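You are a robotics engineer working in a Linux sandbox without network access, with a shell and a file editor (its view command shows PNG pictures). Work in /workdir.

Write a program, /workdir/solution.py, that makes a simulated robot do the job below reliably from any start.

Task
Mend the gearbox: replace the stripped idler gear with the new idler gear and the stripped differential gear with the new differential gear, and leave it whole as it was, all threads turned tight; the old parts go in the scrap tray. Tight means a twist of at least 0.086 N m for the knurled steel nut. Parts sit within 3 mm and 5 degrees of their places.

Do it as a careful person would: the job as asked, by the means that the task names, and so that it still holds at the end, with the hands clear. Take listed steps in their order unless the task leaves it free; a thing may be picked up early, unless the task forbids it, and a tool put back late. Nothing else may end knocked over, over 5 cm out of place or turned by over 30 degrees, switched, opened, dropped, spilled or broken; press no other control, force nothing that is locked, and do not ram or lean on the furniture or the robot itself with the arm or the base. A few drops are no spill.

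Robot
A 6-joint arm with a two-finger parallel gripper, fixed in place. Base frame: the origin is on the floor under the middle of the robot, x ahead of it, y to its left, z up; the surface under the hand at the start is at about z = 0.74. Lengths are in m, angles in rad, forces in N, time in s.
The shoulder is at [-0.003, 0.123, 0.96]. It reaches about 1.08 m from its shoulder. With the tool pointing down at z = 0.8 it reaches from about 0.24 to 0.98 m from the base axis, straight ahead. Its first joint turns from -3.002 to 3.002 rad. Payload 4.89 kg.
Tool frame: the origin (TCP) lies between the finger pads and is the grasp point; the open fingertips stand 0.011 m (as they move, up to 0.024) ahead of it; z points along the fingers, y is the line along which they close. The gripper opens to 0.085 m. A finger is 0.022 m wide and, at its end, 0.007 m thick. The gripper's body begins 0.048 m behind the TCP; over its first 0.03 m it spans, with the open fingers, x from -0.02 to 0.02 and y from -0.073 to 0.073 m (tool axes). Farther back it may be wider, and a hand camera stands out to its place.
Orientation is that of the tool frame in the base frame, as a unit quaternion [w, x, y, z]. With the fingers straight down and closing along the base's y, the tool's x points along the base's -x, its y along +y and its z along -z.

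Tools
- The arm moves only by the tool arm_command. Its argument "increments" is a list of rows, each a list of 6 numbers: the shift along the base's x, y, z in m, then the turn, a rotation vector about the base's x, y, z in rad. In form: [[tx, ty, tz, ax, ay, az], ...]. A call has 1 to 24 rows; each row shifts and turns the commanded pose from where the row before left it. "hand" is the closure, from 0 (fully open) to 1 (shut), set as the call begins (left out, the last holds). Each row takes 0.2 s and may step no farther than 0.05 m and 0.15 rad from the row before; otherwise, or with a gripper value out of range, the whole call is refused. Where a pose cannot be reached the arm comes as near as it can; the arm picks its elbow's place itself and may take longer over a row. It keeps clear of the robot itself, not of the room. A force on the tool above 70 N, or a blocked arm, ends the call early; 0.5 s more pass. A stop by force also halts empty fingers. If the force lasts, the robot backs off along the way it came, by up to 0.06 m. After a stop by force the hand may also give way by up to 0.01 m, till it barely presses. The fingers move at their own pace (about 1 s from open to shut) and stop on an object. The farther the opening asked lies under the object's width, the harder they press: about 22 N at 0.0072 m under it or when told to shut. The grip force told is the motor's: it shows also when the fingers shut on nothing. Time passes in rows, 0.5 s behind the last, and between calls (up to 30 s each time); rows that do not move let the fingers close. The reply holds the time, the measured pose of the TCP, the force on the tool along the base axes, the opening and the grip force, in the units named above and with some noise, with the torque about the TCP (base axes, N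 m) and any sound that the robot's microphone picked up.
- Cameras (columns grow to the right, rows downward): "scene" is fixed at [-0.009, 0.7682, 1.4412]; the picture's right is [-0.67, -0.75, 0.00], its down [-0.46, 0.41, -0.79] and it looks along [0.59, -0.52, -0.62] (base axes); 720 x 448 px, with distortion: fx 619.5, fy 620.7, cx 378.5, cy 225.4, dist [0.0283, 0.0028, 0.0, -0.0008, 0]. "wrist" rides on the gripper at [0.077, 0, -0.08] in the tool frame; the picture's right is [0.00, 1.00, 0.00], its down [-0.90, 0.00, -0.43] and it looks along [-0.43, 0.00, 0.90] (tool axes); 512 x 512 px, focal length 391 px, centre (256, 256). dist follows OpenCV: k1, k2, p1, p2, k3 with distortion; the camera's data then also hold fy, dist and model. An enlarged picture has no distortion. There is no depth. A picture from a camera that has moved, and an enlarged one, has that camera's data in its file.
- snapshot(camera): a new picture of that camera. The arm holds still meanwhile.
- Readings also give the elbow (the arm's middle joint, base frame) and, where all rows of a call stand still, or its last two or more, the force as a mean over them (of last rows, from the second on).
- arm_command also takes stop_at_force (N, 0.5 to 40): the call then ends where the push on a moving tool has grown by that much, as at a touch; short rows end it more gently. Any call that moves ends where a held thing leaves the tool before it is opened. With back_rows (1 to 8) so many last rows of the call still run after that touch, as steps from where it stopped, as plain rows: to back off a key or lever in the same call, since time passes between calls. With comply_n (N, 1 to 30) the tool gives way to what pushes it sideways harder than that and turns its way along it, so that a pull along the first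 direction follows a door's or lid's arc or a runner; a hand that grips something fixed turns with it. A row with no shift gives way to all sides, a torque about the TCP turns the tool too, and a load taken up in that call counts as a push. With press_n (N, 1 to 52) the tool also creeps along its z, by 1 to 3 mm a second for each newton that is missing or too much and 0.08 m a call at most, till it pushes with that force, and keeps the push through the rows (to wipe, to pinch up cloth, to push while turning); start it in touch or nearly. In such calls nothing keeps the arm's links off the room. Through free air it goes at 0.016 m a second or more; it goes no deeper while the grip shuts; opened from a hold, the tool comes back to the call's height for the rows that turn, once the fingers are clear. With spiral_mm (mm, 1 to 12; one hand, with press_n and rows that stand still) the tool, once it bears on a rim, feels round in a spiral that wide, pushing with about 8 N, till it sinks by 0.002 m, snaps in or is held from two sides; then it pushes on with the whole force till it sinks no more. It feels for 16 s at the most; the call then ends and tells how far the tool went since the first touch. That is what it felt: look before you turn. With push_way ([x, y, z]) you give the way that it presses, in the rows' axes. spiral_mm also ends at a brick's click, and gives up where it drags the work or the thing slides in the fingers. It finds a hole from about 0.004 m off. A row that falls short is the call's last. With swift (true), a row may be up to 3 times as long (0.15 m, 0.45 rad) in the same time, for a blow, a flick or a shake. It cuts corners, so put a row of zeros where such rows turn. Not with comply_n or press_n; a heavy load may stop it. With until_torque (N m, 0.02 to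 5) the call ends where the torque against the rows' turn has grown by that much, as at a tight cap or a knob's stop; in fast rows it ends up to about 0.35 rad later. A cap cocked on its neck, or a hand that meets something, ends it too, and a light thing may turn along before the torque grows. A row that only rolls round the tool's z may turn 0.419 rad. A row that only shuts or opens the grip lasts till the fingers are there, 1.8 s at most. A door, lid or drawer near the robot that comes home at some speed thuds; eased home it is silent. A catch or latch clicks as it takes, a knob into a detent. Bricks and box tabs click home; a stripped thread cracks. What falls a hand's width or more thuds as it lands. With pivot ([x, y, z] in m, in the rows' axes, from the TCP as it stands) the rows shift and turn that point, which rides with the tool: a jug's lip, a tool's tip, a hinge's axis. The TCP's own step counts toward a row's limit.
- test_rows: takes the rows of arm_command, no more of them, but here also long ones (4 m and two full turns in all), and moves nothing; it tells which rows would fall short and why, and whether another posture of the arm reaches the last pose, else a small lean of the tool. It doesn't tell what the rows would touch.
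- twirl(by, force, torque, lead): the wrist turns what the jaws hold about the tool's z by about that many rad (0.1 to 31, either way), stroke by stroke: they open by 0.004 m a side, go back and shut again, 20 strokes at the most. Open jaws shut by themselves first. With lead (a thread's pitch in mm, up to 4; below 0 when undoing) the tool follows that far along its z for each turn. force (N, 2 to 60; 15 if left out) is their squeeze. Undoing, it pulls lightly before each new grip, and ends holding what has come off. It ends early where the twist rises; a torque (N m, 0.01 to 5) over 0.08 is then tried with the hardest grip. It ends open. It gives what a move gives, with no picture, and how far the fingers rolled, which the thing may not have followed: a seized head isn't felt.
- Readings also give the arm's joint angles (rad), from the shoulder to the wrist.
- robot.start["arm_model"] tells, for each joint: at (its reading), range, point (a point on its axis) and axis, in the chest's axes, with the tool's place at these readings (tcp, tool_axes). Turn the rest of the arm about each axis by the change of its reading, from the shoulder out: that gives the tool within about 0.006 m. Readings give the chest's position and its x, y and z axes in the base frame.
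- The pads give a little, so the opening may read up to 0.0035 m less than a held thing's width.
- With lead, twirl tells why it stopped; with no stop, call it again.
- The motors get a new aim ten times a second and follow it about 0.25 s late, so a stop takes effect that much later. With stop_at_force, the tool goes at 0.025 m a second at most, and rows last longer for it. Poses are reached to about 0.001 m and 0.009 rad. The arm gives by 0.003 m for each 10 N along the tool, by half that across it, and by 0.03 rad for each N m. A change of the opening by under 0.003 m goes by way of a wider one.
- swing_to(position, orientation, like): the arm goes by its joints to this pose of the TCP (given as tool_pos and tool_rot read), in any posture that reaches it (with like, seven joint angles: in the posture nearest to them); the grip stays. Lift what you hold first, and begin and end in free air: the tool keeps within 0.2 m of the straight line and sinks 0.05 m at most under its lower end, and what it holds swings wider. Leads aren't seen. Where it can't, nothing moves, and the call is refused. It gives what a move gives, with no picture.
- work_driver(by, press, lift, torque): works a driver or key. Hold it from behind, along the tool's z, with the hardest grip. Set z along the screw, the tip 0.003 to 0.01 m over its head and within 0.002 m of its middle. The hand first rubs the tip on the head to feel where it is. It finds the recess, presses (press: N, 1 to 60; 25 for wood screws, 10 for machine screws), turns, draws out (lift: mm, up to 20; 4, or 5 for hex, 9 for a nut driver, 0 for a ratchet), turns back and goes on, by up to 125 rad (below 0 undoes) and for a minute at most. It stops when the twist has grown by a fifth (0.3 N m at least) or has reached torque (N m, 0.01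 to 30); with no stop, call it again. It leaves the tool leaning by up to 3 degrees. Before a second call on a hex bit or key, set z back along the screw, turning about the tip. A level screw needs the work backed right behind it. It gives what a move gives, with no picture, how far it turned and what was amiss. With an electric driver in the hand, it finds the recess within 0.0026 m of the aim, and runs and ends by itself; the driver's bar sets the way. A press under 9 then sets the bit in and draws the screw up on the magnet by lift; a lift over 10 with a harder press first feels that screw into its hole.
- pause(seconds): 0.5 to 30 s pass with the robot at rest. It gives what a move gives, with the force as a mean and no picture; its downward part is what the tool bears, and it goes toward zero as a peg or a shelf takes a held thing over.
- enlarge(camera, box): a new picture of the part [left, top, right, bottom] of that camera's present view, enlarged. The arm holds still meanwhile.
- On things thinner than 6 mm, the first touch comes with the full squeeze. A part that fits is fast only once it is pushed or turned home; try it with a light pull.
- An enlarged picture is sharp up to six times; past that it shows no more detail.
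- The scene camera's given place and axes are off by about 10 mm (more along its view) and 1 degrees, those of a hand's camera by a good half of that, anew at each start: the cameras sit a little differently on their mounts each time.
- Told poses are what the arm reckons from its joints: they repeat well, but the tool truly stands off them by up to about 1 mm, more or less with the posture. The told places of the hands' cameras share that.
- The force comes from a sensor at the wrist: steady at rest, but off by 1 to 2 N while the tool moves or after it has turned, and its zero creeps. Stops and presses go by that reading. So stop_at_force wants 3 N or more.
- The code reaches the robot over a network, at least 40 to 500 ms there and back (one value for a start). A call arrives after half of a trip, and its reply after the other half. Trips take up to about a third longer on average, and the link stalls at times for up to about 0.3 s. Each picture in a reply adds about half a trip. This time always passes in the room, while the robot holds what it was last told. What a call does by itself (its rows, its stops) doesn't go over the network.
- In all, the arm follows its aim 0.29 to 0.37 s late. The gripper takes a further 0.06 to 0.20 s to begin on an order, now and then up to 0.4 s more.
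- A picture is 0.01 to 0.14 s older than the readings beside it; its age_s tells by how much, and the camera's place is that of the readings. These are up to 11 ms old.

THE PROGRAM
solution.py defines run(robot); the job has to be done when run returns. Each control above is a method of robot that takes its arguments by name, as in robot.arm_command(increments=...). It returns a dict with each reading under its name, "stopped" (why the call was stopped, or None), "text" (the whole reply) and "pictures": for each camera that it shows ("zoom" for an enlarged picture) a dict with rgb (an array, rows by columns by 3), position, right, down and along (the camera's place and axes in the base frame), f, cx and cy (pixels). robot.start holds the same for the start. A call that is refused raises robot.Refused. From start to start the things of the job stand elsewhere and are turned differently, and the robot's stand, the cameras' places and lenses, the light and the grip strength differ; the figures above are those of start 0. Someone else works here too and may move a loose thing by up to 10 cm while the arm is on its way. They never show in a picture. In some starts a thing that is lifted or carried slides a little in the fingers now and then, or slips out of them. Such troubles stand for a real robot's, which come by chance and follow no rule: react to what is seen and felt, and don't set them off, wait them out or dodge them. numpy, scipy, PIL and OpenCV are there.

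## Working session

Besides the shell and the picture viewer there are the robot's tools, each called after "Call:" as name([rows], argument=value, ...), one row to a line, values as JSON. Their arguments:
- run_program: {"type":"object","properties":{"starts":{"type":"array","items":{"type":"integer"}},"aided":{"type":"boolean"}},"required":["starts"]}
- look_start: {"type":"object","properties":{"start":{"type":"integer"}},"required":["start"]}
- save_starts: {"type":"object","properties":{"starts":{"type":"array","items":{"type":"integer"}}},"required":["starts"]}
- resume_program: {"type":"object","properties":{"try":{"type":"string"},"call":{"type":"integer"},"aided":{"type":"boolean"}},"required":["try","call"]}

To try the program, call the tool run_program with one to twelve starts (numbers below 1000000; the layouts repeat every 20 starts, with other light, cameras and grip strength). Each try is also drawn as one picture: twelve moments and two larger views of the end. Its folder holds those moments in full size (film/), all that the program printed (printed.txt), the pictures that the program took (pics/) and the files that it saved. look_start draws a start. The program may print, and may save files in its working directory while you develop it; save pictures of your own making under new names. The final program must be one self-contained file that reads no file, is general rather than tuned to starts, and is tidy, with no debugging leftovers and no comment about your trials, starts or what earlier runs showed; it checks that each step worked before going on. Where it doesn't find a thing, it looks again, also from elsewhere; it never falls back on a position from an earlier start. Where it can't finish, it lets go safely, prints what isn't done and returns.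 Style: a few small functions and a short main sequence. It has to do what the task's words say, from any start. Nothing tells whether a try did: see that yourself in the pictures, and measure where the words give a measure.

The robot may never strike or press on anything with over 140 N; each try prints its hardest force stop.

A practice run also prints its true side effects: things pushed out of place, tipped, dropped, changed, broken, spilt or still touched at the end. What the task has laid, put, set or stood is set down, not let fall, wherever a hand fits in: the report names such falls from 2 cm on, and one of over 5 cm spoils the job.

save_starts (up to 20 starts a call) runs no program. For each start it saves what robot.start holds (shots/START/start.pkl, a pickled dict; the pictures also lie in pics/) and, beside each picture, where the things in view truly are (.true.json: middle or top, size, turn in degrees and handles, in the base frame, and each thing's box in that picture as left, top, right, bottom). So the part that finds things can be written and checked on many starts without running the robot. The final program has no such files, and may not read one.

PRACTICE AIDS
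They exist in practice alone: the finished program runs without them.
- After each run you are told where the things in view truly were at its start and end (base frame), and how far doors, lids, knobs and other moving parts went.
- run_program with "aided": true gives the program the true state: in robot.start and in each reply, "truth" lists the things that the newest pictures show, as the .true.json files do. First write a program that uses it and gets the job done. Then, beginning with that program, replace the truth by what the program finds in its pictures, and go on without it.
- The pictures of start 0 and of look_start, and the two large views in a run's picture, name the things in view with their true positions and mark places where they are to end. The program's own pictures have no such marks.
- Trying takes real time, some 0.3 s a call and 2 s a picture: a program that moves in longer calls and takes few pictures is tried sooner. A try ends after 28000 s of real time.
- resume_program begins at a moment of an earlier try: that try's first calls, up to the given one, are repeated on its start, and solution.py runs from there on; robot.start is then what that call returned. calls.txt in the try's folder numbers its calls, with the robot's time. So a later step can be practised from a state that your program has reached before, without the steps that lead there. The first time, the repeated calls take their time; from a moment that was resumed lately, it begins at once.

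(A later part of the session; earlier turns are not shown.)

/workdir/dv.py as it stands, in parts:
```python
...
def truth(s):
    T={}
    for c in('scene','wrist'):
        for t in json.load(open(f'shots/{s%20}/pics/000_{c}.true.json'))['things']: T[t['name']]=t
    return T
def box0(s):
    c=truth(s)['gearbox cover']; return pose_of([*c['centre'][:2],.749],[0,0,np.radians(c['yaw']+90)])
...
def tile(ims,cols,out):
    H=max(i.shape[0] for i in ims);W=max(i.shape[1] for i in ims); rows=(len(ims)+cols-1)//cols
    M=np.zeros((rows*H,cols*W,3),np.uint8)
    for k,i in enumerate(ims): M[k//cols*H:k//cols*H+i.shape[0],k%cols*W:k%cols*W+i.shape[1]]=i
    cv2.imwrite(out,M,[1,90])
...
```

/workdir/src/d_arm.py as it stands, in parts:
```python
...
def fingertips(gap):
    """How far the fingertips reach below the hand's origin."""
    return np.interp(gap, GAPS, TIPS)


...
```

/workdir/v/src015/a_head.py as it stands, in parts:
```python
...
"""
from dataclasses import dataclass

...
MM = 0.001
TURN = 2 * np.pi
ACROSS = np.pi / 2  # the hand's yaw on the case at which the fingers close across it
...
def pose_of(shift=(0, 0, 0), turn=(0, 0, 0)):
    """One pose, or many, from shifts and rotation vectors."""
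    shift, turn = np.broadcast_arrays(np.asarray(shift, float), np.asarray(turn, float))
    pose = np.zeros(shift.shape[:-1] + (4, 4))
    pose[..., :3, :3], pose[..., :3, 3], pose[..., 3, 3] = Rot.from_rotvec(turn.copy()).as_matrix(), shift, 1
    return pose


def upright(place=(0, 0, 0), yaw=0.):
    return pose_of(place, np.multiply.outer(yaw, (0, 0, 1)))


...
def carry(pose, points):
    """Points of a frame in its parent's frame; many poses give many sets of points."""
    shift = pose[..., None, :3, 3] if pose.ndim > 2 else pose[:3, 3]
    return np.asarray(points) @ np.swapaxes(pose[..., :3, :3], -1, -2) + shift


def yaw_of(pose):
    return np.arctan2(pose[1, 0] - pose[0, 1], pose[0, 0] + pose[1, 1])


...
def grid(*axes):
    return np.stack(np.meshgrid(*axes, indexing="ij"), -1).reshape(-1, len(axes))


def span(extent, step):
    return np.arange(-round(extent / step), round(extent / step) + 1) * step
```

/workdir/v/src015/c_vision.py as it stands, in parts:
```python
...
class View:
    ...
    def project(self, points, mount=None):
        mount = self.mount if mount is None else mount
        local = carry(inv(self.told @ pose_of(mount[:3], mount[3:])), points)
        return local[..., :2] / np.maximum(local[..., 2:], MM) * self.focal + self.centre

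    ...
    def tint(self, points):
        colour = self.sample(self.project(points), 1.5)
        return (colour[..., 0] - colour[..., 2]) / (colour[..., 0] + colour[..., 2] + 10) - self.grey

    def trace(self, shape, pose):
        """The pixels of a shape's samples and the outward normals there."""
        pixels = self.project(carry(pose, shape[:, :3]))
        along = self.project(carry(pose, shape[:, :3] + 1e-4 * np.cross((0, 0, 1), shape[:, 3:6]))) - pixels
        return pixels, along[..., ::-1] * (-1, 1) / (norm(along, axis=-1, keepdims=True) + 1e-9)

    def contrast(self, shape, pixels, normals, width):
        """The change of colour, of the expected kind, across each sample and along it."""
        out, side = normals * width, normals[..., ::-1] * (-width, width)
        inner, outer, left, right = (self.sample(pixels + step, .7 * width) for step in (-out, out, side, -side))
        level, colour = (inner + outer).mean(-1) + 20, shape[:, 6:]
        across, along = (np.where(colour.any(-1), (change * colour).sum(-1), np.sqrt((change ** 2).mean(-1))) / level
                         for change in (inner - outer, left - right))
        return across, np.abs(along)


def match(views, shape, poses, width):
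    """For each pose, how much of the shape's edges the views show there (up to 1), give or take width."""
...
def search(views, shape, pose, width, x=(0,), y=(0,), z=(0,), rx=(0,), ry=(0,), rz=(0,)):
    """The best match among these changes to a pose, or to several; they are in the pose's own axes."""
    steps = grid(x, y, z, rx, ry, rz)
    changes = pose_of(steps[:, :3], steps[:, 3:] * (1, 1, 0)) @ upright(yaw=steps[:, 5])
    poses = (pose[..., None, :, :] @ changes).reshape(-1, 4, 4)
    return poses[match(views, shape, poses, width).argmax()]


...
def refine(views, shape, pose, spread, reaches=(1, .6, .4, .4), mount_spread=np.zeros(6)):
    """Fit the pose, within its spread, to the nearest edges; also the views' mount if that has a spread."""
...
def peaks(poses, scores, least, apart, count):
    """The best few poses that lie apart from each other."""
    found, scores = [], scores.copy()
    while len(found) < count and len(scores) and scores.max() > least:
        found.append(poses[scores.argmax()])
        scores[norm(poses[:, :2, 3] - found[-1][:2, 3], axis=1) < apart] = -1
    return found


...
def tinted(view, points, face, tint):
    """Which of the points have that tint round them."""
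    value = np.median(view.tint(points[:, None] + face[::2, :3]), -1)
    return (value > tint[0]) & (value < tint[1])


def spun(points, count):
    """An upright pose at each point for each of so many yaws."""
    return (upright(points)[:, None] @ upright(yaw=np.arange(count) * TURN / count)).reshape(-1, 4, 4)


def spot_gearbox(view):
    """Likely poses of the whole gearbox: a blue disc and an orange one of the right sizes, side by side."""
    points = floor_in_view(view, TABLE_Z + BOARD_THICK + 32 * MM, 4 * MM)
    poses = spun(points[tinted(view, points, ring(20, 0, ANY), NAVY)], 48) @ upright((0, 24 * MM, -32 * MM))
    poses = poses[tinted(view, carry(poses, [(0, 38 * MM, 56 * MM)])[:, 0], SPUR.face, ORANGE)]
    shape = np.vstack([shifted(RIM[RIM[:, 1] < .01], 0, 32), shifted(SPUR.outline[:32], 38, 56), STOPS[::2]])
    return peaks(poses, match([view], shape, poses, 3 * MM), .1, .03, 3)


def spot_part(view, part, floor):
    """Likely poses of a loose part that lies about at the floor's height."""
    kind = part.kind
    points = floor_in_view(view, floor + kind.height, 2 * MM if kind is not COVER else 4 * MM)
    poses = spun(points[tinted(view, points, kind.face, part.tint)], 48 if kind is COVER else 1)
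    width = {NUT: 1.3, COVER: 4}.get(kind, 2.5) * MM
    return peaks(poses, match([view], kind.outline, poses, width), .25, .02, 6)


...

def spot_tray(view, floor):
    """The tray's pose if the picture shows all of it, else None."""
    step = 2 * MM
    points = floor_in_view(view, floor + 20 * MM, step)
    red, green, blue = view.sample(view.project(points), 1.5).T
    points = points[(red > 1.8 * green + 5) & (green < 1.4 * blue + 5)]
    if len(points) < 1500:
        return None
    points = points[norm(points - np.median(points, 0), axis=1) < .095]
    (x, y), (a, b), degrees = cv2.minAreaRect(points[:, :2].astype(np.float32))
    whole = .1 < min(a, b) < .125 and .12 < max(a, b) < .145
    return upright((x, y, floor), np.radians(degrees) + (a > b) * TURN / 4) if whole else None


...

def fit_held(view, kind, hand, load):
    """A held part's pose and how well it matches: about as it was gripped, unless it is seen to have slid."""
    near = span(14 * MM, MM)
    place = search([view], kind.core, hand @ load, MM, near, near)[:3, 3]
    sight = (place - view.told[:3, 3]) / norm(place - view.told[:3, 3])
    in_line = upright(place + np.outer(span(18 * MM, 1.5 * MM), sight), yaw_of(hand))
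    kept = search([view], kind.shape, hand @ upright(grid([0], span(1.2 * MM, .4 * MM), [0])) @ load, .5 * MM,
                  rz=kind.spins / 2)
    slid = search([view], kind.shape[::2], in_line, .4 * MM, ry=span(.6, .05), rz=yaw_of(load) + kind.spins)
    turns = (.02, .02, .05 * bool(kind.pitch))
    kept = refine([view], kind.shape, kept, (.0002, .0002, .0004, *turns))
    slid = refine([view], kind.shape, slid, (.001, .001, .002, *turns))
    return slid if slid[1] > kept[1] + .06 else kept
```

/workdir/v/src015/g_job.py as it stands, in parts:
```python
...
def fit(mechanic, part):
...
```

View /workdir/v/a.jpg

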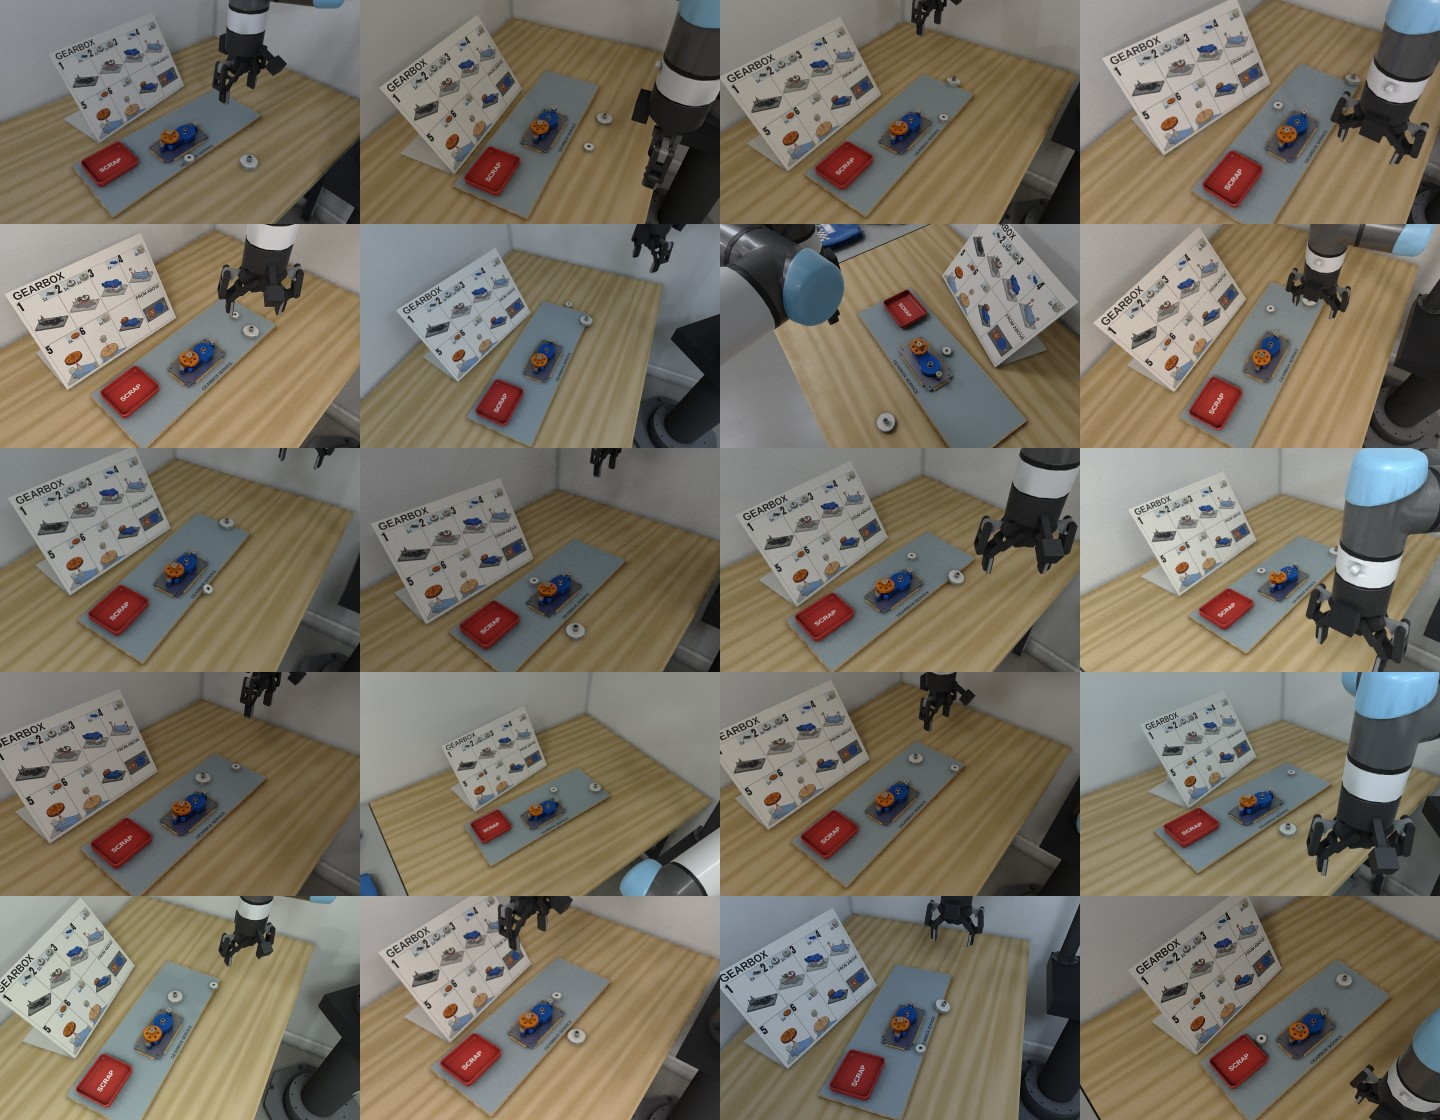

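```bash
cd /workdir && diff v/src015/d_arm.py src/d_arm.py; python3 - <<'E'
from dv import *
import json
for s in range(20):
    T=truth(s); B=box0(s)
    print(s,{k[:10]:(carry(inv(B),v['centre'])*1e3).round().tolist() for k,v in T.items() if 'centre' in v and k in('idler gear','differential gear')}, [(k,(carry(inv(B),v['centre'])*1e3).round().tolist(),v.get('size')) for k,v in T.items() if 'centre' in v and not any(w in k for w in('gear','nut','tray'))])
print({k:v.get('size') for k,v in truth(0).items()})
E
```

```text
16a17,21
> def rows_along(path):
>     turns = Rot.from_matrix(path[1:, :3, :3] @ path[:-1, :3, :3].transpose(0, 2, 1)).as_rotvec()
>     return np.c_[np.diff(path[:, :3, 3], axis=0), turns]
> 
> 
38,39c43,44
<     def between(self, target, count):
<         """Evenly spaced poses from the present aim to the target, both included."""
---
>     def between(self, start, target, count):
>         """Evenly spaced poses from the start to the target, both included."""
42c47
<                 for pose in (self.aim, target)]
---
>                 for pose in (start, target)]
45a51,55
>     def reaches(self, *targets):
>         """Whether the arm can go straight to each target in turn."""
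>         rows = np.vstack([rows_along(self.between(*leg, 6)) for leg in zip((self.aim,) + targets, targets)])
>         return "fall short" not in self.robot.test_rows(increments=rows.tolist())["text"]
> 
51c61,62
<         if self.reading["stopped"]:
---
>         short = "out of reach" in self.reading["text"]
>         if short or self.reading["stopped"]:
52a64,65
>         if short:
>             raise Trouble("the arm does not reach that far")
57,61c70,71
<         path = self.between(target, 20)
<         turning = Rot.from_matrix(path[1:, :3, :3] @ path[:-1, :3, :3].transpose(0, 2, 1)).magnitude().max() * 20
<         path = self.between(target, 1 + int(max(norm(target[:3, 3] - self.aim[:3, 3]) / step, turning / .14)))
<         turns = Rot.from_matrix(path[1:, :3, :3] @ path[:-1, :3, :3].transpose(0, 2, 1)).as_rotvec()
<         rows = np.vstack([np.c_[np.diff(path[:, :3, 3], axis=0), turns], STILL])
---
>         shift, turn = 20 * norm(rows_along(self.between(self.aim, target, 20)).reshape(-1, 2, 3), axis=2).max(0)
>         rows = np.vstack([rows_along(self.between(self.aim, target, 1 + int(max(shift / step, turn / .14)))), STILL])
105c115
<         for share, pose in zip(np.linspace(0, 1, count + 1)[1:], self.between(ahead, count)[1:]):
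---
>         for share, pose in zip(np.linspace(0, 1, count + 1)[1:], self.between(self.aim, ahead, count)[1:]):
0 {'idler gear': [-76.0, 29.0, 7.0], 'differenti': [-197.0, -99.0, 5.0]} []
1 {'idler gear': [-151.0, 8.0, -2.0], 'differenti': [-157.0, -133.0, 5.0]} []
2 {'idler gear': [-67.0, -116.0, 7.0], 'differenti': [10.0, -321.0, 10.0]} []
3 {'idler gear': [94.0, -71.0, 7.0], 'differenti': [-59.0, -315.0, 11.0]} []
4 {'idler gear': [39.0, -233.0, 7.0], 'differenti': [-46.0, -209.0, 14.0]} []
5 {'idler gear': [20.0, -322.0, -2.0], 'differenti': [-84.0, -250.0, 14.0]} []
6 {'idler gear': [80.0, -5.0, 7.0], 'differenti': [-197.0, -89.0, 5.0]} []
7 {'idler gear': [75.0, -172.0, 7.0], 'differenti': [-36.0, -271.0, 14.0]} []
8 {'idler gear': [-99.0, 14.0, 3.0], 'differenti': [5.0, -293.0, 14.0]} []
9 {'idler gear': [85.0, 1.0, 7.0], 'differenti': [-130.0, 79.0, 5.0]} []
10 {'idler gear': [70.0, -145.0, 7.0], 'differenti': [-103.0, -175.0, 11.0]} []
11 {'idler gear': [97.0, 2.0, 7.0], 'differenti': [-50.0, -269.0, 14.0]} []
12 {'idler gear': [21.0, -270.0, 7.0], 'differenti': [69.0, -145.0, 14.0]} []
13 {'idler gear': [78.0, -110.0, 7.0], 'differenti': [-17.0, -271.0, 14.0]} []
14 {'idler gear': [-73.0, -251.0, 7.0], 'differenti': [67.0, -206.0, 14.0]} []
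15 {'idler gear': [61.0, -240.0, 7.0], 'differenti': [-141.0, 6.0, 5.0]} []
16 {'idler gear': [-79.0, -255.0, 7.0], 'differenti': [22.0, -148.0, 14.0]} []
17 {'idler gear': [15.0, -122.0, 7.0], 'differenti': [-123.0, -28.0, 5.0]} []
18 {'idler gear': [-75.0, 78.0, 7.0], 'differenti': [-96.0, -118.0, 13.0]} []
19 {'idler gear': [71.0, 118.0, 7.0], 'differenti': [54.0, -234.0, 14.0]} []
{'idler gear': [0.027, 0.027, 0.014], 'differential gear': [0.049, 0.049, 0.028], 'gearbox cover': [0.146, 0.061, 0.018], 'spur gear': [0.053, 0.053, 0.01], 'knurled steel nut': [0.018, 0.018, 0.012], 'stripped differential gear': [0.049, 0.049, 0.028], 'scrap': [0.124, 0.104], 'gearbox case': [0.17, 0.09, 0.067], 'gearbox board': [0.6, 0.23, 0.014], 'scrap tray': [0.13, 0.11, 0.022]}
```

```bash
cd /workdir && cat > src/b_models.py <<'E'
# ---------------------------------------------------------------- what the things look like (sizes in mm)

# How the inside of an edge differs from its outside, as weights on red, green and blue.
BRIGHT, DARK, BLUE, WARM, ANY = (.33, .33, .33), (-.33, -.33, -.33), (-.4, 0, .6), (.6, 0, -.4), (0, 0, 0)


def edge(corners, z, inside, step=3.):
    """Samples along a line that has the inside on its left.

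    Each holds a point, the line's direction, the inside's colour and the side that it is seen from (0: any).
    """
    corners, rows = np.array(corners, float), []
    for a, b in zip(corners, corners[1:]):
        count = max(1, round(norm(b - a) / step))
        rows += [[*(a + (b - a) * (i + .5) / count) * MM, z * MM, *(b - a) / norm(b - a), 0, *inside, 0, 0, 0]
                 for i in range(count)]
    return np.array(rows)


def circle(radius, angles, x=0, y=0):
    return np.c_[x - radius * np.sin(angles), y + radius * np.cos(angles)]


def ring(radius, z, inside, x=0, y=0, count=16):
    corners = circle(radius / np.cos(np.pi / count), np.linspace(0, TURN, count + 1), x, y)
    return edge(corners, z, inside, step=99)


def teeth(count, module, z, inside):
    pitch, radius = TURN / count, count * module / 2
    radii = np.resize(radius + module * np.array([-1.15, 1.05, 1.05, -1.15]), 4 * count + 1)
    angles = (np.arange(count + 1)[:, None] + [-.39, -.16, .16, .39]).ravel()[:4 * count + 1] * pitch
    return edge(circle(radii, angles), z, inside)


def sides(half_x, half_y, y, z, inside, long_x, long_y):
    """The straight middle pieces of a rectangle's four sides."""
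    lines = [[(half_x, -long_y), (half_x, long_y)], [(long_x, half_y), (-long_x, half_y)]]
    return np.vstack([edge(np.multiply(line, sign) + (0, y), z, inside, 5) for line in lines for sign in (1, -1)])


def shifted(shape, y, z):
    return shape + np.r_[0, y * MM, z * MM, np.zeros(9)]


def facing(shape, pose):
    """A flat piece of a shape, moved to that pose; it is seen from its upper side only."""
    return np.c_[carry(pose, shape[:, :3]), shape[:, 3:6] @ pose[:3, :3].T, shape[:, 6:9],
                 np.tile(pose[:3, 2], (len(shape), 1))]


@dataclass(eq=False)
class Kind:
    """A sort of part in one of the ways that it can lie."""
    core: np.ndarray  # edges that look much the same however it leans
    outline: np.ndarray  # what tells it from afar
    detail: np.ndarray  # the other edges
    face: np.ndarray  # points that show its colour
    pitch: float  # the spin after which it looks the same; 0 if it is round
    height: float
    discs: tuple  # its footprint: (y, radius) of each disc
    width: float  # between the pads
    depth: float  # how far below its top the fingertips reach
    grip_y: float = 0.
    turns: tuple = tuple(np.arange(24) * TURN / 24)  # the hand's yaws on it that give a grip
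    stances: tuple = (np.eye(4),)  # the ways that it may be turned, as far as they look different from afar
    axis: tuple = (0, 0, 1)  # where its proper top faces
    slant: float = 0.  # the hand's slant on it that serves to tip it over
    upsets: tuple = ()  # the other ways that it can lie

    @property
    def shape(self):
        return np.vstack([self.core, self.detail])

    @property
    def spins(self):
        """Small turns among which one brings its teeth into line."""
        return span(.12, .024) if self.pitch else np.zeros(1)


def on_side(top, bottom, radius, length):
    """A round part that lies on its ribbed side, from the edges of its two faces."""
    middle, half = upright((0, 0, -radius * MM)), length / 2
    faces = [facing(face, middle @ pose_of((sign * half * MM, 0, 0), (0, sign * TURN / 4, 0)))
             for face, sign in ((top, -1), (bottom, 1))]
    strip = np.vstack([edge([(x, -1), (x, 1)], radius, ANY) for x in (-half, half)]
                      + [edge([(-half, 0), (half, 0)], radius, ANY, length / 2)])
    fine, coarse = (np.vstack([facing(strip, middle @ pose_of(turn=(angle, 0, 0))) for angle in span(1.8, step)])
                    for step in (.2, .45))
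    return Kind(coarse, coarse, np.vstack([fine, *faces]), ring(half / 2, 0, ANY), TURN, 2 * radius * MM,
                ((0, radius),), 2 * radius * MM, (radius + 4) * MM, turns=(0, np.pi), axis=(-1, 0, 0),
                stances=tuple(upright(yaw=np.arange(12) * TURN / 24)))


HOLES = np.vstack([ring(3.6, -1.8, DARK, x, y) for x, y in circle(16.9, np.arange(6) * TURN / 6)])
HEXAGON = edge(circle(6.3, np.arange(7) * TURN / 6), 0, DARK, 1.6)
BEARINGS = [np.vstack([ring(10.42, 0, WARM, y=y, count=24), ring(7.35, .8, DARK, y=y)]) for y in (-24, 38)]
RIM = edge([(-12, 54), (-20, 46), *circle(31, np.radians(np.arange(40, 321, 20)), y=-24), (20, 46), (12, 54),
            (-12, 54)], 0, BLUE)
NUT_TOP, NUT_BOTTOM = (np.vstack([ring(8.55, 0, ANY, count=48), ring(hole, 0, ANY)]) for hole in (2.3, 2.75))
IDLER_HUB = np.vstack([ring(5.48, -.7, ANY, count=24), ring(2.75, 0, ANY, count=24)])
DIFF_HUB = np.vstack([ring(6.97, -.55, ANY, count=32), ring(3.23, 0, ANY, count=24)])

NUT = Kind(NUT_TOP, NUT_TOP[::2], NUT_TOP[:0], ring(6, 0, ANY), 0, 12 * MM, ((0, 9),), 18 * MM, 10 * MM)
SPUR = Kind(np.vstack([HEXAGON, ring(25.5, -1.8, WARM, count=24)]),
            np.vstack([ring(26.4, -1.8, WARM, count=32), ring(5.8, 0, DARK)]),
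            np.vstack([HOLES, teeth(66, .8, -1.95, WARM)]), ring(22, -1.8, ANY),
            TURN / 6, 10 * MM, ((0, 27),), 53 * MM, 8.5 * MM)
COVER = Kind(np.vstack([RIM[::2], *[b[:24:2] for b in BEARINGS]]), RIM[::2],
             np.vstack([RIM[1::2], *BEARINGS, ring(2.3, 0, DARK, y=-66), ring(2.3, 0, DARK, y=66)]), ring(11, 0, ANY),
             TURN, 18 * MM, ((-66, 7), (-24, 31), (10, 22), (38, 22), (66, 7)), 40 * MM, 15 * MM, 14 * MM,
             (ACROSS, -ACROSS), tuple(upright(yaw=np.arange(48) * TURN / 48)))
IDLER = Kind(IDLER_HUB, np.vstack([ring(13.6, -2, BRIGHT, count=24), ring(4, 0, DARK)]), teeth(28, 1, -2, ANY),
             ring(9, -2, ANY), TURN / 28, 14 * MM, ((0, 15),), 27 * MM, 11 * MM)
DIFF = Kind(DIFF_HUB, np.vstack([ring(24.6, -16, BRIGHT, count=32), ring(4, 0, DARK, count=8)]),
            teeth(50, 1, -16, ANY), ring(18, -16, ANY), TURN / 50, 28 * MM, ((0, 26),), 14 * MM, 13 * MM)

NUT.upsets = (replace(NUT, core=NUT_BOTTOM, axis=(0, 0, -1), slant=-.3), on_side(NUT_TOP, NUT_BOTTOM, 9, 12))

CASE = np.vstack([sides(44.8, 84.8, 2, 7, ANY, 40, 80),
                  *[ring(3.1, 8, DARK, x, y) for x in (-36, 36) for y in (-74, 78)]])
STOPS = sides(51.6, 91.6, 2, 4.7, WARM, 28, 56)
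WHOLE = np.vstack([CASE, STOPS, shifted(RIM[RIM[:, 1] < .01], 0, 32), shifted(BEARINGS[0][:24], 0, 32),
                   shifted(DIFF_HUB, -24, 42), shifted(HOLES, 38, 56), shifted(NUT_TOP, 38, 68),
                   shifted(NUT_TOP, -66, 44)])

TABLE_Z, BOARD_THICK, TRAY_FLOOR, BOX_TOP = .74, 9 * MM, 4 * MM, 68 * MM
# Blocks that stand in the way, in the frame of the case or the tray: x, y, half sizes and top.
BOARD, LEAFLET = (25, -3, 115, 300, 0), (260, 50, 100, 300, 250)
CASE_BLOCKS = (BOARD, LEAFLET, (0, 2, 52, 92, 9), (0, 0, 31, 75, 14), (0, -66, 2, 2, 43), (0, 66, 2, 2, 43),
               (0, -24, 3, 3, 27), (0, 15, 3, 3, 27), (0, 38, 10, 10, 26), (0, 38, 7, 7, 67))
TRAY_BLOCKS = ((0, 0, 55, 65, 4), (-53, 0, 3, 65, 22), (53, 0, 3, 65, 22), (0, -63, 55, 3, 22), (0, 63, 55, 3, 22))
# Points that cover the hand above its fingers: the palm, the camera, the flange and the wrist.
HAND = MM * np.vstack([grid(span(20, 20), span(70, 14), [48]), grid([-95, -65], span(25, 25), [70, 100]),
                       grid(span(40, 20), span(30, 15), np.arange(80, 170, 20)),
                       grid(span(60, 20), span(60, 20), np.arange(190, 310, 20))])
# Ranges of (red - blue) / (red + blue), counted from that of the grey board.
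STEEL, WHITE, BROWN, ORANGE, NAVY = (-2, 2), (-.05, .15), (.15, .55), (.3, 2), (-2, -.25)


@dataclass(eq=False)
class Part:
    name: str
    proper: Kind
    tint: tuple
    seat: np.ndarray  # its place, in the case's frame
    pin_top: float  # the height on the case of what it is slid over
    mounted: bool = False  # known to sit in its place; a nut is then tight
    pose: np.ndarray = None  # where it was last known to be
    fallen: bool = False  # it may now lie any way up, and on top of things

    def __post_init__(self):
        self.kind = self.proper  # how it lay when last seen

    @property
    def kinds(self):
        return (self.proper, *self.proper.upsets) if self.fallen else (self.kind,)


def make_part(name, kind, tint, y, top, pin_top):
    return Part(name, kind, tint, upright((0, y * MM, top * MM)), pin_top * MM, mounted=True)


def footprint(kind, spare=0.):
    """Points that cover a part's top, and so much to spare round it."""
    points = grid(span(.06, 4 * MM), span(.1, 4 * MM), [0])
    return points[np.any([norm(points - (0, y * MM, 0), axis=1) <= radius * MM + spare
                          for y, radius in kind.discs], axis=0)]


def finger_points(kind, spare=0.):
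    """Points that cover the fingers' ends, in the hand's frame, as they close on such a part."""
    y = np.linspace(kind.width / 2, kind.width / 2 + 18 * MM + spare, 7)
    return grid(np.linspace(-1, 1, 7) * (11 * MM + spare), np.r_[-y, y], [-fingertips(kind.width)])


def grip_poses(kind, turns, slants):
    """The hand's poses on a part, turned about it and slanted about the line along which the fingers close."""
    sine = np.abs(np.sin(slants))
    inset = 3 * MM / np.maximum(sine, 3 / 11)  # from the finger's lower corner to the part's middle
    pads = upright(np.c_[0 * sine, kind.grip_y + 0 * sine, inset * sine - kind.depth], turns)
    return (pads @ pose_of(turn=np.outer(slants, (0, 1, 0)))
            @ upright(np.outer(np.sign(slants) * (inset - 11 * MM), (1, 0, 0)) + (0, 0, fingertips(kind.width))))


E
sed -i 's/^from dataclasses import dataclass$/from dataclasses import dataclass, replace/' src/a_head.py
python3 - <<'E'
def sub(path, old, new, count=1):
    s=open(path).read(); assert old in s, (path, old[:60]); open(path,'w').write(s.replace(old,new,count))
P='/workdir/src/c_vision.py'
sub(P,'''        """The pixels of a shape's samples and the outward normals there."""
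        pixels = self.project(carry(pose, shape[:, :3]))
        along = self.project(carry(pose, shape[:, :3] + 1e-4 * np.cross((0, 0, 1), shape[:, 3:6]))) - pixels
''','''        """The pixels of a shape's samples, outside the picture if they face away, and the outward normals there."""
        pixels = self.project(carry(pose, shape[:, :3]))
        along = self.project(carry(pose, shape[:, :3] + 1e-4 * shape[:, 3:6])) - pixels
        if shape[:, 9:].any():
            pixels[((carry(inv(pose), self.told[None, :3, 3]) - shape[:, :3]) * shape[:, 9:]).sum(-1) < 0] = -99
''')
sub(P,"level, colour = (inner + outer).mean(-1) + 20, shape[:, 6:]","level, colour = (inner + outer).mean(-1) + 20, shape[:, 6:9]")
sub(P,'''        scores[norm(poses[:, :2, 3] - found[-1][:2, 3], axis=1) < apart] = -1
''','''        scores[norm(poses[:, :3, 3] - found[-1][:3, 3], axis=1) < apart] = -1
''')
sub(P,'''def spun(points, count):
    """An upright pose at each point for each of so many yaws."""
    return (upright(points)[:, None] @ upright(yaw=np.arange(count) * TURN / count)).reshape(-1, 4, 4)
''','''def stood(points, kind):
    """A pose at each point for each stance of that kind of part."""
    return (upright(points)[:, None] @ np.array(kind.stances)).reshape(-1, 4, 4)
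''')
sub(P,"spun(points[tinted(view, points, ring(20, 0, ANY), NAVY)], 48)","stood(points[tinted(view, points, ring(20, 0, ANY), NAVY)], COVER)")
s=open(P).read()
a=s.index('def spot_part'); b=s.index('def spot_tray')
s=s[:a]+'''def spot_part(view, kind, tint, points):
    """Poses of such a part with its top at these points, and how well the picture bears each out."""
    poses = stood(points[tinted(view, points, kind.face, tint)], kind)
    width = 4 if kind is COVER else 1.3 if kind.discs[0][1] < 10 else 2.5
    return poses, match([view], kind.outline, poses, width * MM)


def fit_part(views, kind, tint, guess):
    """Such a part's pose near the guess, leaning or not, and how well it matches."""
    start, near = upright(guess[:3, 3], yaw_of(guess)), span(12 * MM, 1.2 * MM)
    if kind is not COVER and len(kind.stances) > 1:
        wide = span(12 * MM, 2.4 * MM)
        starts = (start @ upright(grid(wide, wide, wide))[:, None] @ np.array(kind.stances)).reshape(-1, 4, 4)
        start, near = search(views, kind.outline, starts, 1.5 * MM), span(2.4 * MM, 1.2 * MM)
    pose = search(views, kind.core, start, 1.2 * MM, near, near, span(near[-1], 2 * MM))
    pose, _ = refine(views, kind.core, pose, (.003, .003, .003, .01, .01, .1), (1.5, 1, .6))
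    fits = []
    for leans in ((0,), span(.6, .05)):
        start = search(views, kind.shape[::2], pose, .5 * MM, rx=leans, ry=leans, rz=kind.spins)
        start = search(views, kind.shape, start, .5 * MM, rz=span(min(kind.pitch / 2, .55), .01))
        fits.append(refine(views, kind.shape, start, (.002, .002, .002, .1, .1, .1 * bool(kind.pitch))))
    pose, score = max(fits, key=lambda fit: fit[1])
    shade = np.median([view.tint(carry(pose, kind.face[:, :3])) for view in views])
    return pose, score * (tint[0] < shade < tint[1])


'''+s[b:]
a=s.index('def fit_held')
s=s[:a]+'''def fit_held(view, kind, hand, load):
    """A held part's pose, about as it was gripped, and how well it matches."""
    starts = hand @ upright(grid([0], span(1.2 * MM, .4 * MM), [0])) @ load
    pose = search([view], kind.shape, starts, .5 * MM, rz=kind.spins)
    return refine([view], kind.shape, pose, (.0002, .0002, .0004, *[.02 if kind.pitch else .005] * 3))


'''
open(P,'w').write(s)
E
head -c 300 src/d_arm.py; tail -c 200 src/a_head.py | cat -A | tail -5
```

```text
# ---------------------------------------------------------------- the arm

OPEN, SHUT = .085, 0.
LEAD = .7 * MM  # a nut's rise for each turn
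STILL = [0.] * 6
GAPS = np.array([0, 8.8, 17.2, 25.2, 34.4, 42.4, 51.2, 68.5, 85.3]) * MM
CLOSURES = [1, .9, .8, .7, .6, .5, .4, .2, 0]
TIPS = np.array([24.$
$
def span(extent, step):$
    return np.arange(-round(extent / step), round(extent / step) + 1) * step$
$
```

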